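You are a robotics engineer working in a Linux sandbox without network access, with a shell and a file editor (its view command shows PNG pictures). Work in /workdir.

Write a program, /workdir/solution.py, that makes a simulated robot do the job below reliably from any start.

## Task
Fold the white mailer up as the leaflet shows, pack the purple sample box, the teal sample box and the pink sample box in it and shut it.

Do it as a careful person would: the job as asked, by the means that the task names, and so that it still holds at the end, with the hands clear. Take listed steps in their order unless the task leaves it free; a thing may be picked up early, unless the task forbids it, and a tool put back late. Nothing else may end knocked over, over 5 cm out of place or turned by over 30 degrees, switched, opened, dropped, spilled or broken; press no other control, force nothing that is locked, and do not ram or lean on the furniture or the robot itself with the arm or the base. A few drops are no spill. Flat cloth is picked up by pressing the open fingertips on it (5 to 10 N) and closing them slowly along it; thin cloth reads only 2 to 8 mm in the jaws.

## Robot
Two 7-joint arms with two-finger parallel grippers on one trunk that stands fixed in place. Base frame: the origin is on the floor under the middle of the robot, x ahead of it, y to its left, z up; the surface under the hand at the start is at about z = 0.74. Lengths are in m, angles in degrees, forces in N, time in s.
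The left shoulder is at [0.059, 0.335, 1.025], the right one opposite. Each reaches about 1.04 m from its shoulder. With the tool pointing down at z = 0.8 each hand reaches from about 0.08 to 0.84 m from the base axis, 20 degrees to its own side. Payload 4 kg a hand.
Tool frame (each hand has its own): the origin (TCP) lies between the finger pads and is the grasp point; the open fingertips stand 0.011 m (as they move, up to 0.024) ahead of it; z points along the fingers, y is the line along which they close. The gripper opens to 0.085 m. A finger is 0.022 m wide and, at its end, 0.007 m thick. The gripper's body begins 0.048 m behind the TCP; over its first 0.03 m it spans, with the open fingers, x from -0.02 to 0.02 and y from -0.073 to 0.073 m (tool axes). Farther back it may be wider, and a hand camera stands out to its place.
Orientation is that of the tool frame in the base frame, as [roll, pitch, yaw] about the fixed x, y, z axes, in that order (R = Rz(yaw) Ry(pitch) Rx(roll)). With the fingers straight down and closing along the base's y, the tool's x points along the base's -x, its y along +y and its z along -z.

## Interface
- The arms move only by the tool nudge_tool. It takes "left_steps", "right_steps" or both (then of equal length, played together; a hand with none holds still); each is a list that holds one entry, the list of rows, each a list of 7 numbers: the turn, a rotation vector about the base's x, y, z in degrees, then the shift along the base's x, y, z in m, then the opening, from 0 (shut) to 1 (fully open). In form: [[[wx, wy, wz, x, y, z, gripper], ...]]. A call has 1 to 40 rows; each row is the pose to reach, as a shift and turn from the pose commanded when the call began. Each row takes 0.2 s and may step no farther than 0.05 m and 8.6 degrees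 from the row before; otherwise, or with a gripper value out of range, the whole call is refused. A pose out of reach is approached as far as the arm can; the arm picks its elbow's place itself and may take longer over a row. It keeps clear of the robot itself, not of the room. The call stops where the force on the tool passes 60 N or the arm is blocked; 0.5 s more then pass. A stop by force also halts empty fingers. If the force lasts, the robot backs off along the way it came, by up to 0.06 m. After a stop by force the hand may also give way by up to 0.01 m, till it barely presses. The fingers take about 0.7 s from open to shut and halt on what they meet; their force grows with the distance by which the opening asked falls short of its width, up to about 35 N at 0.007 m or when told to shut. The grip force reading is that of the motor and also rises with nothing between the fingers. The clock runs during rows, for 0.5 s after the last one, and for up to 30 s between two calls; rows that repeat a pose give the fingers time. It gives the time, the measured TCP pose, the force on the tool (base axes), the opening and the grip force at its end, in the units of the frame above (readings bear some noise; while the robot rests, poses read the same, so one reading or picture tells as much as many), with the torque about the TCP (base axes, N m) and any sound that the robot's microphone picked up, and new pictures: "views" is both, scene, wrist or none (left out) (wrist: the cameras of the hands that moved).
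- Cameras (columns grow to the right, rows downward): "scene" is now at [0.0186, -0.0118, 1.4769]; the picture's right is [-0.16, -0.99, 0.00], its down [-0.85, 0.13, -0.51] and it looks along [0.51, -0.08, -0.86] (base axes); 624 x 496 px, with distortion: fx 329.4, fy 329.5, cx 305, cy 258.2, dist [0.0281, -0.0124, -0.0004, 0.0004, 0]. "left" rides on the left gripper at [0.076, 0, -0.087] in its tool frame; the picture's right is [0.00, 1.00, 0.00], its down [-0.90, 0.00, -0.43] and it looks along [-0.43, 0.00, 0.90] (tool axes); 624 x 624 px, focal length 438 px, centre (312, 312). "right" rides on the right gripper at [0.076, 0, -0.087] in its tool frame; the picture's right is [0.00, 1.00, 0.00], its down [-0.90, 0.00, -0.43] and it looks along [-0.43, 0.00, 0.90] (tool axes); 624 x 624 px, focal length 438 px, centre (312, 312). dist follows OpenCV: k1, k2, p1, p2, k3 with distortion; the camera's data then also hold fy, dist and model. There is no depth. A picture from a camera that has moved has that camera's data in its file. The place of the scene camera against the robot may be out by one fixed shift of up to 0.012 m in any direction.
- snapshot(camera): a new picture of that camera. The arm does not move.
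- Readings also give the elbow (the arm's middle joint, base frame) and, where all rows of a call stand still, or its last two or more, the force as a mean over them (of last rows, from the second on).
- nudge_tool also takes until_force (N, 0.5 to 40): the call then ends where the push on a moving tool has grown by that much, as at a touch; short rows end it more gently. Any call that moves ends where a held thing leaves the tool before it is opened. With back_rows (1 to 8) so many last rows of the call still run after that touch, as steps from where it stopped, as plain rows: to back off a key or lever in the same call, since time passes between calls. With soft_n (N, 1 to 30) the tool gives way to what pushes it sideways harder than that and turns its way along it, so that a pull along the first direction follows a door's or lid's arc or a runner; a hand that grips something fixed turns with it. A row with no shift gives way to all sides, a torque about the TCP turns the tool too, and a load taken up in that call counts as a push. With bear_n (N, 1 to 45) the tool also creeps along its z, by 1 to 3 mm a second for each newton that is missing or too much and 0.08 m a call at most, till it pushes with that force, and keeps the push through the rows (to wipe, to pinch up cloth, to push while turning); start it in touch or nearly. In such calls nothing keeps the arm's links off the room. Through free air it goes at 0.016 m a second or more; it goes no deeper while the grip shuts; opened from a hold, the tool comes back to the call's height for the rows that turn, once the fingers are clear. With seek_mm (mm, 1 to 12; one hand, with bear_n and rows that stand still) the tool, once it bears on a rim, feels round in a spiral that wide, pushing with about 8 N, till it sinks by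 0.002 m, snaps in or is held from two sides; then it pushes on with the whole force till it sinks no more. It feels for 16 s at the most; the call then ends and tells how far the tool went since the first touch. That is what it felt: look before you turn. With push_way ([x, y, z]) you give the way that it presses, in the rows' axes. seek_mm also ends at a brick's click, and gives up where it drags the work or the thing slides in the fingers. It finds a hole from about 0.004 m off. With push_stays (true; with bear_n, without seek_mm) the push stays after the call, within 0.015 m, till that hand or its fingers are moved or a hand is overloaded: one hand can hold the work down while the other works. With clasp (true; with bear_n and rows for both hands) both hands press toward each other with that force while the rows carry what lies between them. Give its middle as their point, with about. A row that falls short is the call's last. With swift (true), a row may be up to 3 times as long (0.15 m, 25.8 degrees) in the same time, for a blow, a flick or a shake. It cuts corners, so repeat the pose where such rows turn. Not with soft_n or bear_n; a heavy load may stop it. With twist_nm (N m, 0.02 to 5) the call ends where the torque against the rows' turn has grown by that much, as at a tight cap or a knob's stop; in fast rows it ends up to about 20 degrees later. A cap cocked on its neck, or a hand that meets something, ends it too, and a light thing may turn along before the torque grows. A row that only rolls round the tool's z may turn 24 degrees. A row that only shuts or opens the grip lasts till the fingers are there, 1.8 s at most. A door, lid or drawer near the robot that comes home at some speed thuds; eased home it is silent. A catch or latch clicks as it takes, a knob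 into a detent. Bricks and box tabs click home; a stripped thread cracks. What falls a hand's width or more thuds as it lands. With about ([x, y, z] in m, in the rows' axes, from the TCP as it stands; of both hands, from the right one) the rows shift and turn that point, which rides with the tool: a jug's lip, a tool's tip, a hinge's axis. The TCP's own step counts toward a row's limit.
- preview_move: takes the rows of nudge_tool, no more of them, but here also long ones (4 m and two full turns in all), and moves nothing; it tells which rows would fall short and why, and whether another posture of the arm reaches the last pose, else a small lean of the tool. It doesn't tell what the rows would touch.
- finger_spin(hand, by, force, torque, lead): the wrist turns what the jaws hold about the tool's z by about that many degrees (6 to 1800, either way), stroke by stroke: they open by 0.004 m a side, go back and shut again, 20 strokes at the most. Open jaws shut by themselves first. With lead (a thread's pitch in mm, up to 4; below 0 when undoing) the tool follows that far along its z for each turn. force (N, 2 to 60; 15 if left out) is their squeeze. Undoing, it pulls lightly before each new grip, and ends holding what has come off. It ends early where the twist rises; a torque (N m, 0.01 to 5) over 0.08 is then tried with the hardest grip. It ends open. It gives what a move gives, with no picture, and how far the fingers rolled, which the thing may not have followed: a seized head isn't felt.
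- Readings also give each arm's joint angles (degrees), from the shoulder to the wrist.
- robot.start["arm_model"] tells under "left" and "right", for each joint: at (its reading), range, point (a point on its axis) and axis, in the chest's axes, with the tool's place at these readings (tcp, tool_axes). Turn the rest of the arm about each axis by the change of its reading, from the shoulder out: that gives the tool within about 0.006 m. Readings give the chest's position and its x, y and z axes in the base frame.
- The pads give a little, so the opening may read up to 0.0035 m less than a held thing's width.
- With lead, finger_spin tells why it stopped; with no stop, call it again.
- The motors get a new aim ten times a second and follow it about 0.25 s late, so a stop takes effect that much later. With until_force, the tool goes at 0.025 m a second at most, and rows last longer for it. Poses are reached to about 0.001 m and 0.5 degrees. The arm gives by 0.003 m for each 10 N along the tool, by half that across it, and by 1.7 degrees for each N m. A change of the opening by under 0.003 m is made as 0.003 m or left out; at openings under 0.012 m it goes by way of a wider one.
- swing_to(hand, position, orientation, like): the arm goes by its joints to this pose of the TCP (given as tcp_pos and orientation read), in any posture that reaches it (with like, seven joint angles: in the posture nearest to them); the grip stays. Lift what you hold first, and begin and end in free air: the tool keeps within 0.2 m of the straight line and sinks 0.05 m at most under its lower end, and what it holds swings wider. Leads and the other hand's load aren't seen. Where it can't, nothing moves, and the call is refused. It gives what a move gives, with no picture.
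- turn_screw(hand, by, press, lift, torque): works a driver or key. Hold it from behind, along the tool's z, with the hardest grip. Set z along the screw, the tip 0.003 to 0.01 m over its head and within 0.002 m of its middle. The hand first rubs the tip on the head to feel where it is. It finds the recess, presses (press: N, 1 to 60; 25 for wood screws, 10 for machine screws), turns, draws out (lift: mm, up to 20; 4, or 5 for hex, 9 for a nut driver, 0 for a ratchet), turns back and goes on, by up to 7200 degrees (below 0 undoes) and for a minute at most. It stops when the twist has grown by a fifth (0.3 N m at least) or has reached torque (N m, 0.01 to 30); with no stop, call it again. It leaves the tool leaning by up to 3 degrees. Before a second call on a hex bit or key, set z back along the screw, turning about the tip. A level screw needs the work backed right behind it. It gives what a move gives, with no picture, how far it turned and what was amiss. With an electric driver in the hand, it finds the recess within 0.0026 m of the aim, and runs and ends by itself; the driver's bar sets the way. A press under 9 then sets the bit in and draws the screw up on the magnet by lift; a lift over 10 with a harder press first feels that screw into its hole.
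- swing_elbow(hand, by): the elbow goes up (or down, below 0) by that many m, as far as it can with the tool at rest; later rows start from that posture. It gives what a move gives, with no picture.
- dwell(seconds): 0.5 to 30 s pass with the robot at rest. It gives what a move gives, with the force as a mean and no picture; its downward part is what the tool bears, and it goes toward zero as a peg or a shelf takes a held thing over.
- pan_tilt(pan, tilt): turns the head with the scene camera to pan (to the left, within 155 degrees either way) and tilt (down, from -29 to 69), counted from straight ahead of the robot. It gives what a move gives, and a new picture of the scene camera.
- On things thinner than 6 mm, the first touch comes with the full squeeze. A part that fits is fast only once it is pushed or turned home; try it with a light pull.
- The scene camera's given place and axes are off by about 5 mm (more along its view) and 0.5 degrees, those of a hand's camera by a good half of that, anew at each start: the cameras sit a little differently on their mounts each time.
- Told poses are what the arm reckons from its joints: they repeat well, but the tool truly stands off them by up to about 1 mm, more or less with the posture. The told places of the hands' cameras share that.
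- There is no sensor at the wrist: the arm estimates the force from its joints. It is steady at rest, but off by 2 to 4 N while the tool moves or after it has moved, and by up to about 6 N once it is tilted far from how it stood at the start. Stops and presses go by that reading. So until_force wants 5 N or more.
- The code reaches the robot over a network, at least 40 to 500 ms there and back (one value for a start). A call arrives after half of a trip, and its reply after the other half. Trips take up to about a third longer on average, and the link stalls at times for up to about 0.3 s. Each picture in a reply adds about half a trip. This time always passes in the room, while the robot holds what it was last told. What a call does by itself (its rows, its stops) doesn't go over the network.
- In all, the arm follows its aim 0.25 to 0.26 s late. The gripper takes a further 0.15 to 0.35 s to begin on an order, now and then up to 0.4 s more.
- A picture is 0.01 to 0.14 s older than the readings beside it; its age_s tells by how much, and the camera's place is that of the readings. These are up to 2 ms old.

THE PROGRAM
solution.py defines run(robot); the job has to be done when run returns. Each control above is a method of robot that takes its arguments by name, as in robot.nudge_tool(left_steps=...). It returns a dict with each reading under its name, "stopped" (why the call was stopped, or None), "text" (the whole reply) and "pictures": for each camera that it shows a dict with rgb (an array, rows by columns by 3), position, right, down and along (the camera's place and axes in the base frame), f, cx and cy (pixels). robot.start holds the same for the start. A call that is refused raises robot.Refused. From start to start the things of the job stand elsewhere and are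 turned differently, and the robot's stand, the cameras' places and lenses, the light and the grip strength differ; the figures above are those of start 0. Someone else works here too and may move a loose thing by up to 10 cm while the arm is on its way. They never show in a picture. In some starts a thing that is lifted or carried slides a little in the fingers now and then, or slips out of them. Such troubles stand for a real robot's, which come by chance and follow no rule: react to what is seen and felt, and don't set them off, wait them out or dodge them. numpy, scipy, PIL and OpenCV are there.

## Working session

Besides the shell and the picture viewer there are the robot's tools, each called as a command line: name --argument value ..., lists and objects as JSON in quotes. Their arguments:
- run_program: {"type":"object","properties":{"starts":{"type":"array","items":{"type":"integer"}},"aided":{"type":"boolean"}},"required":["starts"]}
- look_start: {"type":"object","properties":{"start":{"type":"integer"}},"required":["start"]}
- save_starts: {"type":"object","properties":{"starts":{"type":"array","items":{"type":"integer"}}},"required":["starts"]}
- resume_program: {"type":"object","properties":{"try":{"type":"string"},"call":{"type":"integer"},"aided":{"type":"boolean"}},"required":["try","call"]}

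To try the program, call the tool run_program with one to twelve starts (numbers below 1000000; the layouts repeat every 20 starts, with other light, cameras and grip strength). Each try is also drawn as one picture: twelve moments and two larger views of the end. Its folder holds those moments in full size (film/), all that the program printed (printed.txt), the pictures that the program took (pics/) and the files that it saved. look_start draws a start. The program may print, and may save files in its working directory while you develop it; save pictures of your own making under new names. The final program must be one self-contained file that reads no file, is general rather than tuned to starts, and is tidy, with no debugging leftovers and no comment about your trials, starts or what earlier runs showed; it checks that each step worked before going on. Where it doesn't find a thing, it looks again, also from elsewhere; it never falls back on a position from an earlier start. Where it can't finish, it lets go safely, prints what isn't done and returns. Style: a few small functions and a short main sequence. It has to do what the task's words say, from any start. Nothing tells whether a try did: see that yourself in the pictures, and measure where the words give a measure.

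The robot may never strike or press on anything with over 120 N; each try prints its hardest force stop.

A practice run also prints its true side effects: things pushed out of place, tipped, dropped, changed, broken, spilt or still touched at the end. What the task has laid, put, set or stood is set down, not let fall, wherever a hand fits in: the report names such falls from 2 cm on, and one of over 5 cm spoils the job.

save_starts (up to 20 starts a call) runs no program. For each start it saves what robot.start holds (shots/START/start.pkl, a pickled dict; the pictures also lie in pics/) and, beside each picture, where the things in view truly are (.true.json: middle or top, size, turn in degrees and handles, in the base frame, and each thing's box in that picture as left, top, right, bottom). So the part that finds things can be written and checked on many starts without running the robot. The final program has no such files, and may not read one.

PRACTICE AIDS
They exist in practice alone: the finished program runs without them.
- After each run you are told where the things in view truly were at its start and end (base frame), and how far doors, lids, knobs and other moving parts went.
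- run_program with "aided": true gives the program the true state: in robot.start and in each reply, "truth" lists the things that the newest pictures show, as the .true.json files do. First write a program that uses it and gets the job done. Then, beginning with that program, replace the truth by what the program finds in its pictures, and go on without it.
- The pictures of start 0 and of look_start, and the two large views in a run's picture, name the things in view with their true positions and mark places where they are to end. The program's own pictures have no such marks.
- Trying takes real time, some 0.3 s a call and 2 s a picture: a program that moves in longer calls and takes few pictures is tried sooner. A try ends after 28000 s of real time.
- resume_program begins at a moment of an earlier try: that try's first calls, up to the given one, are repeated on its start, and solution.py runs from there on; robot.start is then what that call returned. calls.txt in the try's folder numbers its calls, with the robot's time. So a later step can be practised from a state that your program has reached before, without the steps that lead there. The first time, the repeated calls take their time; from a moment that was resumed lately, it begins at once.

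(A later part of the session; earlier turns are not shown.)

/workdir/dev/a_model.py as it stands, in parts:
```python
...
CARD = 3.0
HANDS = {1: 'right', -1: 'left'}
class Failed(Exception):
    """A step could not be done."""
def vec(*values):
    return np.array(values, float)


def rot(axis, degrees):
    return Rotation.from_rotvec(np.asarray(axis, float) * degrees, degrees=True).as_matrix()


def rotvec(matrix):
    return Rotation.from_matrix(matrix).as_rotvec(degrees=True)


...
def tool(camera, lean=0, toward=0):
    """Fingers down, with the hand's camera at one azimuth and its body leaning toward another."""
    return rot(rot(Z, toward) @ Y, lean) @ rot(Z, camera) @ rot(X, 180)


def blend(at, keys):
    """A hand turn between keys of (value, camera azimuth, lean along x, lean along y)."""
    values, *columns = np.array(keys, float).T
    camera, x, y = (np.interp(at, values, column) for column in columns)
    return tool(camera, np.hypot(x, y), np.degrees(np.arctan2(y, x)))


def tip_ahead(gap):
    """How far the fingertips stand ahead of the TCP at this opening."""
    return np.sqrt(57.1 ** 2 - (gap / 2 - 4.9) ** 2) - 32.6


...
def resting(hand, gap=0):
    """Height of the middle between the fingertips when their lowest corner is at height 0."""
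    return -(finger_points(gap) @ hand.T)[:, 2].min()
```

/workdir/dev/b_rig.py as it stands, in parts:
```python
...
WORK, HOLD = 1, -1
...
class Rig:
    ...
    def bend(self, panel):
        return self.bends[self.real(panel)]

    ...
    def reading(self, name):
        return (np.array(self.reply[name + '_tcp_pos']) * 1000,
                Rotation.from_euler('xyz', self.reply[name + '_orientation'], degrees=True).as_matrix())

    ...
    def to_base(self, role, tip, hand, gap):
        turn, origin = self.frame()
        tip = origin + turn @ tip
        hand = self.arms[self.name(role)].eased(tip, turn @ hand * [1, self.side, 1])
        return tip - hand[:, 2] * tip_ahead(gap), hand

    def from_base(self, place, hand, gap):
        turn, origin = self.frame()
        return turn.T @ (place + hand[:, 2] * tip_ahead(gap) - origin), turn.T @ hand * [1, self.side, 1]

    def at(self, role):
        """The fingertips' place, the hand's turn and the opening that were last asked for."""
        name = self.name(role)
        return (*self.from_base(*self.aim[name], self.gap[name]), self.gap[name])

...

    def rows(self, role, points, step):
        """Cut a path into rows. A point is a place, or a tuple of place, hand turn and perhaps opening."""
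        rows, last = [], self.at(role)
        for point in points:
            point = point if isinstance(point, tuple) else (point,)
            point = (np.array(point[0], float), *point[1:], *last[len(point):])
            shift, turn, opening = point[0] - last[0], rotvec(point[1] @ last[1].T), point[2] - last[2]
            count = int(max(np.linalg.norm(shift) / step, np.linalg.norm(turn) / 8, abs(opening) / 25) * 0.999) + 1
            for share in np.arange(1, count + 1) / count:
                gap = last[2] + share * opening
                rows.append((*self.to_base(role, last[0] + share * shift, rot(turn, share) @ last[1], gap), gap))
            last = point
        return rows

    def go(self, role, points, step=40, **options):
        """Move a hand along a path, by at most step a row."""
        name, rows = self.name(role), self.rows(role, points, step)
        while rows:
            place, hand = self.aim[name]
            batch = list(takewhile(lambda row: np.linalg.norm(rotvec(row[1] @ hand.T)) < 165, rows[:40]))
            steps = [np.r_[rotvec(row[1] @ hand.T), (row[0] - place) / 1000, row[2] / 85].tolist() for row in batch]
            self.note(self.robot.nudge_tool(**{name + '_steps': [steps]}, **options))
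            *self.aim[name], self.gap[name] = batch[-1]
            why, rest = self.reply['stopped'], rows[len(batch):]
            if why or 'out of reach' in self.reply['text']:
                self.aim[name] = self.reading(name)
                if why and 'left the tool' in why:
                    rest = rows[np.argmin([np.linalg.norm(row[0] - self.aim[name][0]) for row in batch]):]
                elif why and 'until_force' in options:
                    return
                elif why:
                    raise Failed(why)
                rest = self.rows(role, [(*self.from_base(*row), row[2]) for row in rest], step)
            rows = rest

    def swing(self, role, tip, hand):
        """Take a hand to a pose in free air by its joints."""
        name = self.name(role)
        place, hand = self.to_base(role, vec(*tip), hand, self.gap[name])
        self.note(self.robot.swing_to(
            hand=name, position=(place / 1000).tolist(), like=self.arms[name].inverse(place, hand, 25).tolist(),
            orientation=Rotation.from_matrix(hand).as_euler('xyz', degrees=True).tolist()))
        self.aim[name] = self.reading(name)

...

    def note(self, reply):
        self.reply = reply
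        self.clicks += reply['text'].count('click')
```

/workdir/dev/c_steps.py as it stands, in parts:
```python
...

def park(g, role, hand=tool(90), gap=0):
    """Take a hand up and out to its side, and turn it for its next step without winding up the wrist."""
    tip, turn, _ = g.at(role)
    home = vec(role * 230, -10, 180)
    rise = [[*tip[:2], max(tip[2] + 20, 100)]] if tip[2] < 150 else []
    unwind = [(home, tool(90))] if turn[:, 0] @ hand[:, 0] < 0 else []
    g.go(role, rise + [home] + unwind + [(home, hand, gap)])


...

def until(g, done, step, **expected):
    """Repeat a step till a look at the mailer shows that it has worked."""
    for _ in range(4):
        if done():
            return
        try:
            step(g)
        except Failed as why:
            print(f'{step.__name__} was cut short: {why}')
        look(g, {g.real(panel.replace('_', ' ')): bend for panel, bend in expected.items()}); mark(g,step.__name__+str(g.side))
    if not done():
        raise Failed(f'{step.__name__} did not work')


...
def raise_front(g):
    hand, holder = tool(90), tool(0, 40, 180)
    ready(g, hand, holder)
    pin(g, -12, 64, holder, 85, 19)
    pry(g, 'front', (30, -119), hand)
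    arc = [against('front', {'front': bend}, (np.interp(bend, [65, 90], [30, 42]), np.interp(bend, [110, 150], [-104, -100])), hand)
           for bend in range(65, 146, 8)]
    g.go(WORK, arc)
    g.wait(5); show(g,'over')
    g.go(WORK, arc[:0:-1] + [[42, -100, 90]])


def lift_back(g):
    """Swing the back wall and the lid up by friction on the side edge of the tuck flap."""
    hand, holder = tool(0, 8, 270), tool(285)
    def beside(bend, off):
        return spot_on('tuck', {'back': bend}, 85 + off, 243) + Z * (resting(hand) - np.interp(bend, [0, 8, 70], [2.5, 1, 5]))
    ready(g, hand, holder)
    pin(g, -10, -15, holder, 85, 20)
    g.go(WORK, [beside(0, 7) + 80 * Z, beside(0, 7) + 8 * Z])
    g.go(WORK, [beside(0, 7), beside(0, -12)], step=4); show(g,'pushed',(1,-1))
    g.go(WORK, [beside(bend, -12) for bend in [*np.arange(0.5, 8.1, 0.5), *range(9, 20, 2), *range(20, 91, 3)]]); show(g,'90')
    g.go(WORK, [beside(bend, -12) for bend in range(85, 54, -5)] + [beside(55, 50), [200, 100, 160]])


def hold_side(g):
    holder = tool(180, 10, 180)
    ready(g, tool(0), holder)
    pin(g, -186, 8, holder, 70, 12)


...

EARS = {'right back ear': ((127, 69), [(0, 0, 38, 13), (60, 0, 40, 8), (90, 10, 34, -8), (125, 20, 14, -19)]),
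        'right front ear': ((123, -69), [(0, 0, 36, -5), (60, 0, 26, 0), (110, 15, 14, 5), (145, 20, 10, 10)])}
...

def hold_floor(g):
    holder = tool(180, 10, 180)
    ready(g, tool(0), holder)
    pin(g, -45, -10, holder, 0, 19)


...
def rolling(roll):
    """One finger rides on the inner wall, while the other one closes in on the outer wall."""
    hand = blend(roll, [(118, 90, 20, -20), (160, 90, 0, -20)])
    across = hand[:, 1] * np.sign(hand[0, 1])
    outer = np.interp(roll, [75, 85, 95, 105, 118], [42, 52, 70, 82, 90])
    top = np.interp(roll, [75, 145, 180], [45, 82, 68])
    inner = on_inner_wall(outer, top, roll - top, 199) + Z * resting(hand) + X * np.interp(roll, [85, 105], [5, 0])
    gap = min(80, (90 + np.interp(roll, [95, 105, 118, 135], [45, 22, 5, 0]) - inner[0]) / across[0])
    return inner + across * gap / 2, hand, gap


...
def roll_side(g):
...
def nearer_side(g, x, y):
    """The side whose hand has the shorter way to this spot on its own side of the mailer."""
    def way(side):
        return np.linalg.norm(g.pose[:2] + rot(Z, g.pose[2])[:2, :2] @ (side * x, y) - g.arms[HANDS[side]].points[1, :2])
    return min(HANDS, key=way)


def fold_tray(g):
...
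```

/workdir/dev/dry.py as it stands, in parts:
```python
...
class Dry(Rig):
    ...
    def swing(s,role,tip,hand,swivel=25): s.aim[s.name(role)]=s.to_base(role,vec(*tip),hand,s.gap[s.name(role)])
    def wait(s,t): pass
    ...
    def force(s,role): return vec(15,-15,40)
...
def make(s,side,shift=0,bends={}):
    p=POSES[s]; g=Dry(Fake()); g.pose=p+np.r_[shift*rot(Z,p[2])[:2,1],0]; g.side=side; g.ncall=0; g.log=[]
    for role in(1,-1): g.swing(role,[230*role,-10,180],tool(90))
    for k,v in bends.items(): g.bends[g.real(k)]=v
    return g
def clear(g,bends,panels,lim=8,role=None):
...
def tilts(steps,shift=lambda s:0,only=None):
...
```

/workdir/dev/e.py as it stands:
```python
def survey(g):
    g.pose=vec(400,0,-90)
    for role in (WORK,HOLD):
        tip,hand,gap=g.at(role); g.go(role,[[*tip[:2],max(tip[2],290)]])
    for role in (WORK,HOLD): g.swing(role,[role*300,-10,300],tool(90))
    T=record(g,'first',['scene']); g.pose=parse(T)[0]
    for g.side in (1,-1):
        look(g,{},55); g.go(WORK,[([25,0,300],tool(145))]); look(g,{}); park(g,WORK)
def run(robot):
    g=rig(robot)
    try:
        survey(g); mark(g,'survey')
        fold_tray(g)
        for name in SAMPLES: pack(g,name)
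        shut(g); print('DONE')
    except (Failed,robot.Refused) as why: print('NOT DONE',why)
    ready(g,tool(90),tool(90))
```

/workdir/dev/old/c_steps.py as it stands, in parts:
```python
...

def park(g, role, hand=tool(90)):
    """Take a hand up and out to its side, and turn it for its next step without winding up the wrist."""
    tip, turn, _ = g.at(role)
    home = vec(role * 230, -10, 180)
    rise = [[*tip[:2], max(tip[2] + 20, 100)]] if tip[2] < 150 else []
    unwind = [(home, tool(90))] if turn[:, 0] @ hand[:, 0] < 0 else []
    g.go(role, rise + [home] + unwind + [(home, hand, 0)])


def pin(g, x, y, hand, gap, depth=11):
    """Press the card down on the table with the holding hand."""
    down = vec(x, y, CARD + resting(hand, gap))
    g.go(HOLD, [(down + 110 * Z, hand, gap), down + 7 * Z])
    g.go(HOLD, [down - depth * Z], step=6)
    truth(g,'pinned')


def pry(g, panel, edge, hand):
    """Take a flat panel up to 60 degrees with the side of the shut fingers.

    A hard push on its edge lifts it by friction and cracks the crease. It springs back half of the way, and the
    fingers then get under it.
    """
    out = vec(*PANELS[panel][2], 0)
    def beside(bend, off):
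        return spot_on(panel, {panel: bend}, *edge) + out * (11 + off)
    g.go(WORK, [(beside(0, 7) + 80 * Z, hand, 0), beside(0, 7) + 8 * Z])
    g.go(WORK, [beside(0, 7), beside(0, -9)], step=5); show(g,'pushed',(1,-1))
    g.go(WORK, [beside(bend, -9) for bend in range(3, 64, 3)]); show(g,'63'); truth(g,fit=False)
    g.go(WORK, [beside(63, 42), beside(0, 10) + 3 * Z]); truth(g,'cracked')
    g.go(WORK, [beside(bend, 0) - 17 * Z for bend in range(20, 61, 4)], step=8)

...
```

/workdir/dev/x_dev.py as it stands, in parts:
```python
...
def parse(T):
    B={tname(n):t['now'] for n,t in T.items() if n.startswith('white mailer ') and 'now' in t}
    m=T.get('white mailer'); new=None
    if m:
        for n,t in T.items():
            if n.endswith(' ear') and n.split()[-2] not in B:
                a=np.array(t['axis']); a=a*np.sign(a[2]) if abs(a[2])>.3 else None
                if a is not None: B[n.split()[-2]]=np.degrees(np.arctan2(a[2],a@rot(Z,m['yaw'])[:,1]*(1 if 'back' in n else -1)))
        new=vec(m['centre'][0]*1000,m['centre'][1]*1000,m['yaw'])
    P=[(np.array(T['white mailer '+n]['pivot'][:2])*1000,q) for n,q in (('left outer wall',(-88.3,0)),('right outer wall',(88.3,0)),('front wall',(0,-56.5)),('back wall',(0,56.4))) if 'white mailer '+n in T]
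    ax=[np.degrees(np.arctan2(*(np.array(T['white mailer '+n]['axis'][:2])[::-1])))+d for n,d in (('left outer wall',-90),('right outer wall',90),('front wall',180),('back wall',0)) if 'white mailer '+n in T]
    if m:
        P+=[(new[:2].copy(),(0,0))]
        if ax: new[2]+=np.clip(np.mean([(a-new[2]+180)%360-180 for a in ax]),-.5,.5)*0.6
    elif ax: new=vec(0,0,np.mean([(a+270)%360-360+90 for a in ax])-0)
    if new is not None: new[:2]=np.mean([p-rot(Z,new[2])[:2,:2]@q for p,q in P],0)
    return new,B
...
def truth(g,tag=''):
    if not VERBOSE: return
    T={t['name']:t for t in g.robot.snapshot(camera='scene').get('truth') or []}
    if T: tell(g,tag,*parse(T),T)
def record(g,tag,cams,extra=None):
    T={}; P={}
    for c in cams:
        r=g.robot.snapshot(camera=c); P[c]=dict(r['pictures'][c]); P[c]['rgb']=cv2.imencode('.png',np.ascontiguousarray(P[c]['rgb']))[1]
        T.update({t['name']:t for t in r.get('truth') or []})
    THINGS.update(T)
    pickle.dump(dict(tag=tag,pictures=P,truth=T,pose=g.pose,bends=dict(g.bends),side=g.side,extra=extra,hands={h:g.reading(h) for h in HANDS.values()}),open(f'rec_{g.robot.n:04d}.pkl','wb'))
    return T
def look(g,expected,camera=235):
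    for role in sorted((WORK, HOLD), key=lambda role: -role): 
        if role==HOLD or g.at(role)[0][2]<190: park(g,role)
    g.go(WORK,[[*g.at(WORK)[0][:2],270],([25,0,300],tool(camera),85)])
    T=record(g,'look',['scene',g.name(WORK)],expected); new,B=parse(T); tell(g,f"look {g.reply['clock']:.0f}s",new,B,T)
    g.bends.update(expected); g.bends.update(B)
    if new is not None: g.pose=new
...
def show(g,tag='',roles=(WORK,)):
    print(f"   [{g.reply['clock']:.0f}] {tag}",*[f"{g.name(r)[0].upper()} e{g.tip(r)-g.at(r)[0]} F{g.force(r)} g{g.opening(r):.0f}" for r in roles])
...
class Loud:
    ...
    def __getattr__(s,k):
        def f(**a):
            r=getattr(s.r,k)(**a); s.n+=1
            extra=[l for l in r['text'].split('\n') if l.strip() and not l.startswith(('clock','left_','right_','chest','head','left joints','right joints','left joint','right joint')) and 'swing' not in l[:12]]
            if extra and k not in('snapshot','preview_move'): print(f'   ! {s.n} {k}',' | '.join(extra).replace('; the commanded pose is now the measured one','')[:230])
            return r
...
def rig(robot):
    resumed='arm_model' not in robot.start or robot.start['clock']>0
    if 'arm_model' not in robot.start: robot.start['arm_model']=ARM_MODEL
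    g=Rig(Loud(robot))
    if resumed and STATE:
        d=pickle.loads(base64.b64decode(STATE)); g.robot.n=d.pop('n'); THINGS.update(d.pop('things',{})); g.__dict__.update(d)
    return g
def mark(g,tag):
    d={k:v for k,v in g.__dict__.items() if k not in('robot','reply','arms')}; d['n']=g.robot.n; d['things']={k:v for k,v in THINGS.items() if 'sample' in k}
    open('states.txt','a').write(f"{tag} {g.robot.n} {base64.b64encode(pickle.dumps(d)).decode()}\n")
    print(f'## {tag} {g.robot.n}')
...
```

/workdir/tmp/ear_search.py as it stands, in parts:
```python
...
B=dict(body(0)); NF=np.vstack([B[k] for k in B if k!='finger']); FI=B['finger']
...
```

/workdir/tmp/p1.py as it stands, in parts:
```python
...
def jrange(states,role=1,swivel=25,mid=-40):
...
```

```bash
cd /workdir; python3 - <<'EOF'
s=open('dev/b_rig.py').read()
old=s[s.index("    def rows(self"):s.index("    def swing(self")]
new='''    def rows(self, role, points, step):
        """Cut a path into rows. A point is a place, or a tuple of place, hand turn and perhaps opening."""
        rows, last = [self.aim[self.name(role)]], self.at(role)
        for point in points:
            point = point if isinstance(point, tuple) else (point,)
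            point = (np.array(point[0], float), *point[1:], *last[len(point):])
            shift, turn, opening = point[0] - last[0], rotvec(point[1] @ last[1].T), point[2] - last[2]
            count = int(max(np.linalg.norm(shift) / step, np.linalg.norm(turn) / 8, abs(opening) / 25) * 0.999) + 1
            for share in np.arange(1, count + 1) / count:
                gap = last[2] + share * opening
                place, hand = self.to_base(role, last[0] + share * shift, rot(turn, share) @ last[1], gap)
                back, unturn = rows[-1][0] - place, rotvec(rows[-1][1] @ hand.T)
                parts = int(max(np.linalg.norm(back) / 49, np.linalg.norm(unturn) / 8.4)) + 1
                rows += [(place + back * left, rot(unturn, left) @ hand, gap) for left in np.arange(parts)[::-1] / parts]
            last = point
        return rows[1:]

    def go(self, role, points, step=40):
        """Move a hand along a path, by at most step a row."""
        name, rows = self.name(role), self.rows(role, points, step)
        while rows:
            place, hand = self.aim[name]
            batch = list(takewhile(lambda row: np.linalg.norm(rotvec(row[1] @ hand.T)) < 165, rows[:40]))
            steps = [np.r_[rotvec(row[1] @ hand.T), (row[0] - place) / 1000, row[2] / 85].tolist() for row in batch]
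            *self.aim[name], self.gap[name] = batch[-1]
            self.note(self.robot.nudge_tool(**{name + '_steps': [steps]}), name)
            why, rows = self.reply['stopped'], rows[len(batch):]
            if why and 'left the tool' not in why:
                raise Failed(why)
            if why:
                rows = batch[np.argmin([np.linalg.norm(row[0] - self.aim[name][0]) for row in batch]):] + rows
            rows = self.rows(role, [(*self.from_base(*row), row[2]) for row in rows], 49)

'''
s=s.replace(old,new)
s=s.replace('''    def note(self, reply):
        self.reply = reply
''','''    def note(self, reply, moved=None):
        self.reply = reply
        if moved and 'now the measured one' in reply['text']:
            self.aim[moved] = self.reading(moved)
''')
open('dev/b_rig.py','w').write(s)

s=open('dev/c_steps.py').read()
old=s[s.index("def park("):s.index("def until(")]
new='''def park(g, role, hand=tool(90)):
    """Take a hand up and out to its side, and give the arm a fresh posture for its next step."""
    tip = g.at(role)[0]
    home = vec(role * 240, -10, 230)
    rise = [[*tip[:2], max(tip[2] + 20, 100)]] if tip[2] < 150 else []
    g.go(role, rise + [(home, tool(np.clip(azimuth(g.at(role)[1]), 20, 200)), 0)])
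    g.swing(role, home, hand)


def ready(g, hand, holder):
    for role in sorted((WORK, HOLD), key=lambda role: -g.at(role)[0][2]):
        park(g, role, hand if role == WORK else holder)


def bear(g, role, force):
    """Press down till the hand feels about this force."""
    for _ in range(4):
        missing = force - g.force(role)[2]
        if missing > 3:
            g.go(role, [g.at(role)[0] - min(missing / 2.2, 9) * Z], step=5)


def pin(g, x, y, hand, gap, force):
    """Press the card down on the table with the holding hand."""
    down = vec(x, y, CARD + resting(hand, gap))
    g.go(HOLD, [(down + 110 * Z, hand, gap), down + 7 * Z])
    g.go(HOLD, [down - force / 2.6 * Z], step=6)
    bear(g, HOLD, force)


'''
s=s.replace(old,new)
s=s.replace("pin(g, -12, 64, holder, 85, 19)","pin(g, -12, 64, holder, 85, 42)").replace("pin(g, -10, -15, holder, 85, 20)","pin(g, -15, -15, holder, 85, 42)")
s=s.replace("pin(g, -186, 8, holder, 70, 12)","pin(g, -186, 8, holder, 70, 22)").replace("pin(g, -45, -10, holder, 0, 19)","pin(g, -45, -10, holder, 0, 42)")
s=s.replace("hand, holder = tool(0, 8, 270), tool(285)","hand, holder = tool(0, 8, 270), tool(285, 10, 200)")
old=s[s.index("EARS = {"):s.index("def hold_floor(")]
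new='''EAR_STROKES = (  # the ear, the bend below which it needs the stroke, and keys of x, y, camera azimuth, lean x, lean y
    ('right back ear', 36, [(155, 100, 15, 38, 4), (120, 97, 15, 38, 6), (127, 80, 15, 36, 7), (130, 63, 15, 36, 11),
                            (128, 48, 15, 36, 14), (123, 37, 15, 38, 15), (115, 27, 15, 38, 17), (106, 20, 15, 39, 18)]),
    ('right back ear', 76, [(160, 27, 0, 2, -12), (137, 25, 0, 3, -13), (122, 14, 0, 3, -12), (109, 11, 0, 3, -11),
                            (88, 13, 0, 3, -11), (77, 15, 5, 2, -13), (66, 19, 12, 1, -15), (54, 26, 20, 0, -18)]),
    ('right front ear', 76, [(150, -118, 20, 6, 15), (126, -105, 20, 12, 17), (133, -67, 15, 14, 15), (129, -47, 10, 14, 13),
                             (120, -33, 10, 14, 11), (98, -19, 15, 10, 6), (76, -18, 30, 8, 4), (56, -28, 45, 6, 3)]),
)
EARS = ('right back ear', 'right front ear')


def fold_ears(g):
    """Sweep both ears of a side far into the tray, low down so that their walls don't give way instead."""
    hold_side(g)
    for ear, needed, keys in EAR_STROKES:
        if g.bend(ear) < needed:
            hands = [leaning(*key[2:]) for key in keys]
            path = [(vec(*key[:2], CARD + 4 + resting(hand)), hand) for key, hand in zip(keys, hands)]
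            g.go(WORK, [(path[0][0] + vec(20, 0, 100), hands[0]), path[0][0] + 15 * Z])
            g.go(WORK, path, step=7)
            g.wait(4); show(g,ear); truth(g)
            g.go(WORK, path[:-4:-1] + [path[-3][0] + vec(25, 0, 70), [190, 0, 130]])


'''
s=s.replace(old,new)
s=s.replace("hand = blend(roll, [(118, 90, 20, -20), (160, 90, 0, -20)])","hand = blend(roll, [(85, 90, 15, -5), (118, 90, 20, -8), (140, 90, 10, -15), (160, 90, 0, -18)])")
open('dev/c_steps.py','w').write(s)

s=open('dev/a_model.py').read()
old=s[s.index("def blend("):s.index("def tip_ahead(")]
new='''def leaning(camera, x, y):
    return tool(camera, np.hypot(x, y), np.degrees(np.arctan2(y, x)))


def azimuth(hand):
    """Where the hand's camera points, from -50 to 310 degrees."""
    return (np.degrees(np.arctan2(hand[1, 0], hand[0, 0])) + 50) % 360 - 50


def blend(at, keys):
    """A hand turn between keys of (value, camera azimuth, lean along x, lean along y)."""
    values, *columns = np.array(keys, float).T
    return leaning(*(np.interp(at, values, column) for column in columns))


'''
s=s.replace(old,new)
open('dev/a_model.py','w').write(s)

s=open('dev/x_dev.py').read()
s=s.replace(""".replace('; the commanded pose is now the measured one','')[:230]""",""".replace('the commanded pose is now the measured one','RESET').replace('the held thing left the tool','LEFT').replace('approached as far as the arm can','')[:200]""")
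s=s.replace("""    P=[(np.array(T['white mailer '+n]""","""    for side in HANDS.values():
        t=T.get(f'white mailer {side} wall top'); u=T.get(f'white mailer {side} inner wall')
        if side+' outer' not in B and m and (t or u):
            q=rot(Z,-m['yaw'])@(np.array((t or u)['pivot'])-m['centre'])*1000
            if not t: q-=7*vec(np.sign(q[0])*np.cos(np.radians(50+B.get(side+' top',40))),0,np.sin(np.radians(50+B.get(side+' top',40))))*(q[2]<58)+vec(-6.9*np.sign(q[0]),0,0)*(q[2]>=58)
            B[side+' outer']=np.degrees(np.arctan2(q[2],abs(q[0])-88.2))
    P=[(np.array(T['white mailer '+n]""")
s=s.replace("""    for role in sorted((WORK, HOLD), key=lambda role: -role): 
        if role==HOLD or g.at(role)[0][2]<190: park(g,role)
    g.go(WORK,[[*g.at(WORK)[0][:2],270],([25,0,300],tool(camera),85)])""","""    park(g,WORK,tool(camera)); park(g,HOLD)
    g.go(WORK,[[180,-10,280],([25,0,300],tool(camera),85)])""")
s=s.replace("look(g,{},55); g.go(WORK,[([25,0,300],tool(145))]); look(g,{})","look(g,{},55); look(g,{})")
open('dev/x_dev.py','w').write(s)
s=open('dev/e.py').read()
s=s.replace("look(g,{},55); g.go(WORK,[([25,0,300],tool(145))]); look(g,{})","look(g,{},55); look(g,{})")
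open('dev/e.py','w').write(s)
EOF
dev/mk dev/e.py; dev/py <<'EOF'
from dry import *
sys.path.insert(0,'/workdir/tmp')
import p1
near=lambda g:nearer_side(g,250,245)
fs=lambda g:-nearer_side(g,40,-120)
steps=[('front',fs,raise_front,{}),('liftback',near,lift_back,{}),('pushback',near,push_back,{'back':35})]
for sd in (1,-1):
    steps+=[(f'ears{sd}',sd,fold_ears,{}),(f'raise{sd}',sd,raise_side,{}),(f'roll{sd}',sd,roll_side,{})]
tilts(steps)
for s,side in((0,1),(4,-1),(18,-1),(2,1)):
    g=make(s,side); fold_ears(g)
    W={}
    for back in (60,84): W.update({(back,*k):v for k,v in clear(g,{'back':back,'front':77},['right wing','lid','tuck','front','back'],lim=4).items()})
    print(s,[(k,round(v[0]),v[1]) for k,v in W.items()])
    g=make(s,side); roll_side(g)
    print('  roll',[(k,round(v[0]),v[1]) for k,v in clear(g,{'back':90,'front':88},['right wing','left wing','lid','tuck'],lim=8).items()])
for ear,_,keys in EAR_STROKES:
    p1.jrange([(vec(*k[:2],10),leaning(*k[2:]),0) for k in keys[1::2]])
EOF
```

```text
        front  liftback  pushback     ears1    raise1     roll1    ears-1   raise-1    roll-1
  0         .         .         .       5nW       6nW      11nW       4nH         .         . [ 348.   -3. -114.] 0
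  1         .         .         .         .         .         .       5nW         .         . [356. -96. -65.] 0
  4         .         .         .         .         .         .       5nW         .       7nW [350. -37. -66.] 0
  6         .         .         .         .         .       3nW         .         .         . [336. -92. -73.] 0
  7         .         .         .         .         .         .         .         .       5nW [333.  95. -98.] 0
 12         .         .         .         .         .         .         .         .       3nW [410. 168. -69.] 0
 18         .         .         .         .         .         .         .         .       5nW [312.  56. -94.] 0
0 [((84, 'W', 'knuckle', 'right wing', 9), 1, array([142.7,  25.5,   9.1])), ((84, 'W', 'camera', 'right wing', 12), 3, array([ 56. , -28. ,   8.5])), ((84, 'W', 'camera', 'right wing', 13), 3, array([ 56. , -28. ,   8.5]))]
  roll [(('H', 'knuckle', 'tuck', 3), 3, array([-45. , -10. ,  80.6])), (('H', 'knuckle', 'left wing', 3), 3, array([-45. , -10. ,  11.9])), (('H', 'knuckle', 'lid', 3), 3, array([-45. , -10. ,  11.9])), (('H', 'knuckle', 'left wing', 4), 3, array([-45. , -10. , -11.2])), (('H', 'knuckle', 'lid', 4), 3, array([-45. , -10. , -11.2])), (('W', 'knuckle', 'right wing', 5), 7, array([ 92. , -12. ,  81.5])), (('W', 'knuckle', 'lid', 5), 5, array([ 92. , -12. ,  81.5])), (('W', 'knuckle', 'tuck', 5), 6, array([ 92. , -12. ,  81.5])), (('W', 'knuckle', 'right wing', 6), 5, array([ 83.2, -12. ,  68.6])), (('W', 'knuckle', 'lid', 6), 5, array([ 85.1, -12. ,  71.6])), (('W', 'knuckle', 'tuck', 6), 5, array([ 85.1, -12. ,  71.6])), (('H', 'knuckle', 'left wing', 7), -1, array([-88.,  -0.,  75.])), (('H', 'knuckle', 'lid', 7), -1, array([-88.,  -0., 100.])), (('H', 'knuckle', 'tuck', 7), -1, array([-77.2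,  -2.5, 102.5])), (('H', 'finger', 'left wing', 7), -1, array([-77.2,  -2.5, 102.5])), (('H', 'finger', 'lid', 7), -1, array([-77.2,  -2.5, 102.5])), (('H', 'finger', 'left wing', 8), -1, array([-88. ,  -0. ,  71.2])), (('H', 'finger', 'lid', 8), 0, array([-88. ,  -0. ,  71.2])), (('H', 'knuckle', 'left wing', 8), -1, array([-88. ,  -0. ,  71.2])), (('H', 'knuckle', 'lid', 8), -1, array([-88. ,  -0. ,  71.2])), (('H', 'finger', 'left wing', 9), -1, array([-88. ,  -0. ,  57.3])), (('H', 'finger', 'lid', 9), 0, array([-88. ,  -0. ,  59.1])), (('H', 'knuckle', 'left wing', 9), -1, array([-88. ,  -0. ,  59.1])), (('H', 'knuckle', 'lid', 9), -1, array([-88. ,  -0. ,  59.1])), (('W', 'knuckle', 'right wing', 10), 5, array([ 80.8, -12. ,  63.7])), (('W', 'knuckle', 'lid', 10), 5, array([ 80.8, -12. ,  63.7])), (('W', 'knuckle', 'tuck', 10), 7, array([ 82. , -12. ,  66.1])), (('W', 'knuckle', 'right wing', 11), 5, array([ 79.3, -12. ,  60.1])), (('W', 'knuckle', 'lid', 11), 5, array([ 82., -12.,  70.])), (('W', 'knuckle', 'tuck', 11), 5, array([ 82., -12.,  70.])), (('W', 'camera', 'right wing', 12), 2, array([ 70. , -11.4,  43.5])), (('W', 'camera', 'lid', 12), -1, array([ 71.5, -11.6,  37.2])), (('W', 'camera', 'tuck', 12), 0, array([ 71.5, -11.6,  37.2])), (('W', 'camera', 'right wing', 13), 7, array([ 85.2, -12. ,  29.8])), (('W', 'camera', 'lid', 13), 7, array([ 85.2, -12. ,  29.8])), (('W', 'camera', 'right wing', 14), 7, array([ 85.2, -12. ,  29.8])), (('W', 'camera', 'lid', 14), 7, array([ 85.2, -12. ,  29.8])), (('W', 'camera', 'right wing', 15), 6, array([ 85.2, -12. ,  29.8])), (('W', 'camera', 'lid', 15), 6, array([ 85.2, -12. ,  29.8])), (('W', 'camera', 'tuck', 16), 6, array([ 85.2, -12. ,  49.8])), (('W', 'camera', 'tuck', 17), 4, array([ 84.5, -11.6,  88.8])), (('W',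 'module', 'tuck', 18), 6, array([ 82., -10.,  52.]))]
4 [((84, 'W', 'knuckle', 'right wing', 9), 1, array([142.7,  25.5,   9.1])), ((84, 'W', 'camera', 'right wing', 12), 3, array([ 56. , -28. ,   8.5])), ((84, 'W', 'camera', 'right wing', 13), 3, array([ 56. , -28. ,   8.5]))]
  roll [(('H', 'knuckle', 'tuck', 3), 3, array([-45. , -10. ,  80.6])), (('H', 'knuckle', 'left wing', 3), 3, array([-45. , -10. ,  11.9])), (('H', 'knuckle', 'lid', 3), 3, array([-45. , -10. ,  11.9])), (('H', 'knuckle', 'left wing', 4), 3, array([-45. , -10. , -11.2])), (('H', 'knuckle', 'lid', 4), 3, array([-45. , -10. , -11.2])), (('W', 'knuckle', 'right wing', 5), 7, array([ 92. , -12. ,  81.5])), (('W', 'knuckle', 'lid', 5), 5, array([ 92. , -12. ,  81.5])), (('W', 'knuckle', 'tuck', 5), 6, array([ 92. , -12. ,  81.5])), (('W', 'knuckle', 'right wing', 6), 5, array([ 83.2, -12. ,  68.6])), (('W', 'knuckle', 'lid', 6), 5, array([ 85.1, -12. ,  71.6])), (('W', 'knuckle', 'tuck', 6), 5, array([ 85.1, -12. ,  71.6])), (('H', 'knuckle', 'left wing', 7), -1, array([-88.,  -0.,  75.])), (('H', 'knuckle', 'lid', 7), -1, array([-88.,  -0., 100.])), (('H', 'knuckle', 'tuck', 7), -1, array([-77.2,  -2.5, 102.5])), (('H', 'finger', 'left wing', 7), -1, array([-77.2,  -2.5, 102.5])), (('H', 'finger', 'lid', 7), -1, array([-77.2,  -2.5, 102.5])), (('H', 'finger', 'left wing', 8), -1, array([-88. ,  -0. ,  71.2])), (('H', 'finger', 'lid', 8), 0, array([-88. ,  -0. ,  71.2])), (('H', 'knuckle', 'left wing', 8), -1, array([-88. ,  -0. ,  71.2])), (('H', 'knuckle', 'lid', 8), -1, array([-88. ,  -0. ,  71.2])), (('H', 'finger', 'left wing', 9), -1, array([-88. ,  -0. ,  57.3])), (('H', 'finger', 'lid', 9), 0, array([-88. ,  -0. ,  59.1])), (('H', 'knuckle', 'left wing', 9), -1, array([-88. ,  -0. ,  59.1])),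 (('H', 'knuckle', 'lid', 9), -1, array([-88. ,  -0. ,  59.1])), (('W', 'knuckle', 'right wing', 10), 5, array([ 80.8, -12. ,  63.7])), (('W', 'knuckle', 'lid', 10), 5, array([ 80.8, -12. ,  63.7])), (('W', 'knuckle', 'tuck', 10), 7, array([ 82. , -12. ,  66.1])), (('W', 'knuckle', 'right wing', 11), 5, array([ 79.3, -12. ,  60.1])), (('W', 'knuckle', 'lid', 11), 5, array([ 82., -12.,  70.])), (('W', 'knuckle', 'tuck', 11), 5, array([ 82., -12.,  70.])), (('W', 'camera', 'right wing', 12), 2, array([ 70. , -11.4,  43.5])), (('W', 'camera', 'lid', 12), -1, array([ 71.5, -11.6,  37.2])), (('W', 'camera', 'tuck', 12), 0, array([ 71.5, -11.6,  37.2])), (('W', 'camera', 'right wing', 13), 7, array([ 85.2, -12. ,  29.8])), (('W', 'camera', 'lid', 13), 7, array([ 85.2, -12. ,  29.8])), (('W', 'camera', 'right wing', 14), 7, array([ 85.2, -12. ,  29.8])), (('W', 'camera', 'lid', 14), 7, array([ 85.2, -12. ,  29.8])), (('W', 'camera', 'right wing', 15), 6, array([ 85.2, -12. ,  29.8])), (('W', 'camera', 'lid', 15), 6, array([ 85.2, -12. ,  29.8])), (('W', 'camera', 'tuck', 16), 6, array([ 85.2, -12. ,  49.8])), (('W', 'camera', 'tuck', 17), 4, array([ 84.5, -11.6,  88.8])), (('W', 'module', 'tuck', 18), 6, array([ 82., -10.,  52.]))]
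18 [((84, 'W', 'knuckle', 'right wing', 9), 0, array([142.8,  25.5,   9.1])), ((84, 'W', 'camera', 'right wing', 12), 3, array([ 56. , -28. ,   8.5])), ((84, 'W', 'camera', 'right wing', 13), 3, array([ 56. , -28. ,   8.5]))]
  roll [(('H', 'knuckle', 'tuck', 3), 3, array([-45. , -10. ,  80.6])), (('H', 'knuckle', 'left wing', 3), 3, array([-45. , -10. ,  11.9])), (('H', 'knuckle', 'lid', 3), 3, array([-45. , -10. ,  11.9])), (('H', 'knuckle', 'left wing', 4), 3, array([-45. , -10. , -11.2])), (('H', 'knuckle', 'lid', 4), 3, array([-45. , -10. , -11.2])), (('W', 'knuckle', 'right wing', 5), 7, array([ 92. , -12. ,  81.5])), (('W', 'knuckle', 'lid', 5), 5, array([ 92. , -12. ,  81.5])), (('W', 'knuckle', 'tuck', 5), 6, array([ 92. , -12. ,  81.5])), (('W', 'knuckle', 'right wing', 6), 5, array([ 83.2, -12. ,  68.6])), (('W', 'knuckle', 'lid', 6), 5, array([ 85.1, -12. ,  71.6])), (('W', 'knuckle', 'tuck', 6), 5, array([ 85.1, -12. ,  71.6])), (('H', 'knuckle', 'left wing', 7), -1, array([-88.,   0.,  75.])), (('H', 'knuckle', 'lid', 7), -1, array([-88.,   0., 100.])), (('H', 'knuckle', 'tuck', 7), -1, array([-77.2,  -2.5, 102.5])), (('H', 'finger', 'left wing', 7), -1, array([-77.2,  -2.5, 102.5])), (('H', 'finger', 'lid', 7), -1, array([-77.2,  -2.5, 102.5])), (('H', 'finger', 'left wing', 8), -1, array([-88. ,   0. ,  71.2])), (('H', 'finger', 'lid', 8), 0, array([-88. ,   0. ,  71.2])), (('H', 'knuckle', 'left wing', 8), -1, array([-88. ,   0. ,  71.2])), (('H', 'knuckle', 'lid', 8), -1, array([-88. ,   0. ,  71.2])), (('H', 'finger', 'left wing', 9), -1, array([-88. ,   0. ,  57.3])), (('H', 'finger', 'lid', 9), 0, array([-88. ,   0. ,  59.1])), (('H', 'knuckle', 'left wing', 9), -1, array([-88. ,   0. ,  59.1])), (('H', 'knuckle', 'lid', 9), -1, array([-88. ,   0. ,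  59.1])), (('W', 'knuckle', 'right wing', 10), 5, array([ 82. , -12. ,  66.1])), (('W', 'knuckle', 'lid', 10), 5, array([ 82. , -12. ,  66.1])), (('W', 'knuckle', 'tuck', 10), 7, array([ 82. , -12. ,  66.1])), (('W', 'knuckle', 'right wing', 11), 5, array([ 79.2, -12. ,  60.1])), (('W', 'knuckle', 'lid', 11), 5, array([ 82., -12.,  70.])), (('W', 'knuckle', 'tuck', 11), 5, array([ 82., -12.,  70.])), (('W', 'camera', 'right wing', 12), -1, array([ 70.1, -11.4,  42.4])), (('W', 'module', 'tuck', 12), 4, array([ 70.1, -11.4,  42.4])), (('W', 'camera', 'lid', 12), -1, array([ 74.9, -11.8,  33.6])), (('W', 'camera', 'tuck', 12), -1, array([ 72.3, -11.6,  36.1])), (('W', 'camera', 'right wing', 13), 3, array([ 85.2, -12. ,  29.8])), (('W', 'camera', 'lid', 13), 3, array([ 85.2, -12. ,  29.8])), (('W', 'camera', 'tuck', 13), 5, array([ 85.2, -12. ,  29.8])), (('W', 'camera', 'right wing', 14), 3, array([ 85.2, -12. ,  29.8])), (('W', 'camera', 'lid', 14), 3, array([ 85.2, -12. ,  29.8])), (('W', 'camera', 'tuck', 14), 5, array([ 85.2, -12. ,  29.8])), (('W', 'camera', 'right wing', 15), 2, array([ 85.2, -12. ,  29.8])), (('W', 'camera', 'lid', 15), 2, array([ 85.2, -12. ,  29.8])), (('W', 'camera', 'tuck', 15), 5, array([ 85.2, -12. ,  29.8])), (('W', 'camera', 'tuck', 16), 2, array([ 85.2, -12. ,  49.8])), (('W', 'camera', 'tuck', 17), 2, array([ 84.4, -11.5,  88.6])), (('W', 'module', 'tuck', 18), 6, array([ 82., -10.,  52.]))]
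2 [((84, 'W', 'knuckle', 'right wing', 9), 1, array([142.8,  25.5,   9.1])), ((84, 'W', 'camera', 'right wing', 12), 3, array([ 56. , -28. ,   8.5])), ((84, 'W', 'camera', 'right wing', 13), 3, array([ 56. , -28. ,   8.5]))]
  roll [(('H', 'knuckle', 'tuck', 3), 3, array([-45. , -10. ,  80.6])), (('H', 'knuckle', 'left wing', 3), 3, array([-45. , -10. ,  11.9])), (('H', 'knuckle', 'lid', 3), 3, array([-45. , -10. ,  11.9])), (('H', 'knuckle', 'left wing', 4), 3, array([-45. , -10. , -11.2])), (('H', 'knuckle', 'lid', 4), 3, array([-45. , -10. , -11.2])), (('W', 'knuckle', 'right wing', 5), 7, array([ 92. , -12. ,  81.5])), (('W', 'knuckle', 'lid', 5), 5, array([ 92. , -12. ,  81.5])), (('W', 'knuckle', 'tuck', 5), 6, array([ 92. , -12. ,  81.5])), (('W', 'knuckle', 'right wing', 6), 5, array([ 83.2, -12. ,  68.6])), (('W', 'knuckle', 'lid', 6), 5, array([ 90.6, -12. ,  79.3])), (('W', 'knuckle', 'tuck', 6), 5, array([ 85.1, -12. ,  71.6])), (('H', 'knuckle', 'left wing', 7), -1, array([-88.,  -0.,  75.])), (('H', 'knuckle', 'lid', 7), -1, array([-88.,  -0., 100.])), (('H', 'knuckle', 'tuck', 7), -1, array([-77.2,  -2.5, 102.5])), (('H', 'finger', 'left wing', 7), -1, array([-77.2,  -2.5, 102.5])), (('H', 'finger', 'lid', 7), -1, array([-77.2,  -2.5, 102.5])), (('H', 'finger', 'left wing', 8), -1, array([-88. ,  -0. ,  71.2])), (('H', 'finger', 'lid', 8), 0, array([-88. ,  -0. ,  71.2])), (('H', 'knuckle', 'left wing', 8), -1, array([-88. ,  -0. ,  71.2])), (('H', 'knuckle', 'lid', 8), -1, array([-88. ,  -0. ,  71.2])), (('H', 'finger', 'left wing', 9), -1, array([-88. ,  -0. ,  57.3])), (('H', 'finger', 'lid', 9), 0, array([-88. ,  -0. ,  59.1])), (('H', 'knuckle', 'left wing', 9), -1, array([-88. ,  -0. ,  59.1])), (('H', 'knuckle', 'lid', 9), -1, array([-88. ,  -0. ,  59.1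])), (('W', 'knuckle', 'right wing', 10), 5, array([ 78.4, -12. ,  58. ])), (('W', 'knuckle', 'lid', 10), 5, array([ 78.4, -12. ,  58. ])), (('W', 'knuckle', 'tuck', 10), 7, array([ 82. , -12. ,  66.1])), (('W', 'knuckle', 'right wing', 11), 5, array([ 79.2, -12. ,  60.1])), (('W', 'knuckle', 'lid', 11), 5, array([ 82., -12.,  70.])), (('W', 'knuckle', 'tuck', 11), 5, array([ 82., -12.,  70.])), (('W', 'camera', 'right wing', 12), 2, array([ 70. , -11.4,  43.5])), (('W', 'camera', 'lid', 12), -1, array([ 71.5, -11.6,  37.2])), (('W', 'camera', 'tuck', 12), 0, array([ 71.5, -11.6,  37.2])), (('W', 'camera', 'right wing', 13), 7, array([ 85.2, -12. ,  29.8])), (('W', 'camera', 'lid', 13), 7, array([ 85.2, -12. ,  29.8])), (('W', 'camera', 'right wing', 14), 7, array([ 85.2, -12. ,  29.8])), (('W', 'camera', 'lid', 14), 7, array([ 85.2, -12. ,  29.8])), (('W', 'camera', 'right wing', 15), 6, array([ 85.2, -12. ,  29.8])), (('W', 'camera', 'lid', 15), 6, array([ 85.2, -12. ,  29.8])), (('W', 'camera', 'tuck', 16), 6, array([ 85.2, -12. ,  49.8])), (('W', 'camera', 'tuck', 17), 4, array([ 84.5, -11.6,  88.8])), (('W', 'module', 'tuck', 18), 6, array([ 82., -10.,  52.]))]
  j5 -142.0 -5.0 j6 16.0 92.0 j7 -70.0 31.0 [((12, 1), -70), ((19, 1), -69), ((2, -1), -69), ((2, 1), -67), ((15, 1), -65), ((14, 1), -63)]
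  j5 30.0 114.0 j6 10.0 54.0 j7 -220.0 139.0 [((9, -1), -220), ((6, -1), -220), ((12, -1), -220), ((10, -1), -220), ((13, 1), -219), ((16, -1), -219)]
  j5 -81.0 32.0 j6 5.0 67.0 j7 -173.0 -52.0 [((1, -1), -173), ((4, -1), -167), ((0, 1), -163), ((13, 1), -161), ((10, -1), -160), ((6, -1), -160)]
```

```bash
cd /workdir; python3 - <<'EOF'
s=open('dev/c_steps.py').read()
old=s[s.index("    ('right back ear', 76"):s.index("EARS = (")]
new='''    ('right back ear', 76, [(160, 27, 175, 3, -14), (137, 25, 175, 4, -14), (122, 14, 175, 4, -13), (109, 11, 175, 3, -12),
                            (88, 13, 170, 2, -12), (77, 15, 165, 1, -13), (66, 19, 160, 0, -15), (54, 26, 155, 0, -18)]),
    ('right front ear', 76, [(150, -118, 190, 6, 15), (126, -105, 190, 12, 17), (133, -67, 185, 14, 15), (129, -47, 185, 14, 13),
                             (120, -33, 185, 14, 11), (98, -19, 195, 10, 6), (76, -18, 210, 8, 4), (56, -28, 225, 6, 3)]),
)
'''
s=s.replace(old,new)
s=s.replace("""            g.go(WORK, [(path[0][0] + vec(20, 0, 100), hands[0]), path[0][0] + 15 * Z])
""","""            park(g, WORK, tool(keys[0][2]))
            g.go(WORK, [(path[0][0] + vec(20, 0, 100), hands[0]), path[0][0] + 15 * Z])
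""")
s=s.replace("path[:-4:-1] + [path[-3][0] + vec(25, 0, 70), [190, 0, 130]]","path[-2:-4:-1] + [path[-3][0] + vec(25, 0, 0 if ear == EARS[0] and needed < 40 else 70), [190, 0, 110]]")
s=s.replace("(140, 90, 10, -15), (160, 90, 0, -18)","(140, 90, 10, -18), (160, 90, 0, -20)")
open('dev/c_steps.py','w').write(s)
EOF
cat > dev/e.py <<'EOF'
VERBOSE=True
def survey(g):
    g.pose=vec(400,0,-90)
    for role in (WORK,HOLD):
        tip,hand,gap=g.at(role); g.go(role,[[*tip[:2],max(tip[2],290)]])
    for role in (WORK,HOLD): g.swing(role,[role*300,-10,300],tool(90))
    T=record(g,'first',['scene']); g.pose=parse(T)[0]
    for g.side in (1,-1):
        look(g,{},55); look(g,{})
def run(robot):
    g=rig(robot)
    try:
        if not g.robot.n: survey(g); mark(g,'survey')
        fold_tray(g); print('DONE')
    except (Failed,robot.Refused) as why: print('NOT DONE',why)
    ready(g,tool(90),tool(90))
EOF
dev/mk dev/e.py; cat >> dev/dry.py <<'EOF'
def brief(W):
    o={}
    for k,v in W.items(): o[k[:3]]=min(o.get(k[:3],(1e9,)),(round(v[0]),k[3],tuple(v[1].round().astype(int).tolist())))
    return '; '.join(f"{a}-{b}-{c} {v[0]}@{v[1]}{v[2]}" for (a,b,c),v in o.items())
EOF
dev/py <<'EOF'
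from dry import *
sys.path.insert(0,'/workdir/tmp')
import p1
for s,side in((0,1),(18,-1),(2,1)):
    g=make(s,side); fold_ears(g)
    for back in (60,84): print(s,back,brief(clear(g,{'back':back,'front':77},['right wing','lid','tuck','front','back'],lim=5)))
    print(brief({k:v for k,v in clear(g,{'back':75,'front':77,'right back ear':45},['right back ear','right front ear'],lim=4).items() if k[3] in(7,8,9,10)}))
for ear,_,keys in EAR_STROKES:
    p1.jrange([(vec(*k[:2],10),leaning(*k[2:]),0) for k in keys[1::2]],mid=30)
EOF
```

```text
0 60 
0 84 W-knuckle-right wing 4@11(137, 25, 10)
W-finger-right back ear -1@7(106, 20, 15); W-knuckle-right back ear 2@7(106, 20, 15)
18 60 
18 84 W-knuckle-right wing 1@11(137, 25, 10)
W-finger-right back ear -1@7(106, 20, 15); W-knuckle-right back ear 2@7(106, 20, 15)
2 60 
2 84 W-knuckle-right wing 4@11(137, 25, 10)
W-finger-right back ear -1@7(106, 20, 15); W-knuckle-right back ear 2@7(106, 20, 15)
  j5 -142.0 -5.0 j6 16.0 92.0 j7 -70.0 31.0 [((12, 1), -70), ((19, 1), -69), ((2, -1), -69), ((2, 1), -67), ((15, 1), -65), ((14, 1), -63)]
  j5 28.0 125.0 j6 8.0 54.0 j7 -77.0 78.0 [((11, 1), 78), ((18, -1), -77), ((0, 1), -76), ((7, -1), -75), ((12, -1), -74), ((13, -1), 73)]
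  j5 -81.0 32.0 j6 5.0 67.0 j7 7.0 126.0 [((11, 1), 126), ((13, -1), 123), ((0, 1), 118), ((1, 1), 115), ((10, 1), 113), ((2, 1), 113)]
```

```bash
cd /workdir; python3 - <<'EOF'
s=open('dev/c_steps.py').read()
s=s.replace("[path[-3][0] + vec(25, 0, 0 if ear == EARS[0] and needed < 40 else 70), [190, 0, 110]]","[path[-3][0] - 80 * hands[-3][:, 2], [190, 0, 110]]")
open('dev/c_steps.py','w').write(s)
EOF
echo 'STATE=""' > dev/state.py; dev/mk dev/e.py; cat > dev/res <<'EOF'
#!/bin/sh
# dev/res RUNDIR TAG [N]: embed the state saved at that mark
cd /workdir; grep "^$2 $3" runs/$1/states.txt | tail -1 | awk '{print "STATE=\"" $3 "\""}' > dev/state.py; grep "^$2 $3" runs/$1/states.txt | tail -1 | cut -d' ' -f1,2
EOF
```

```text
(no output)
```

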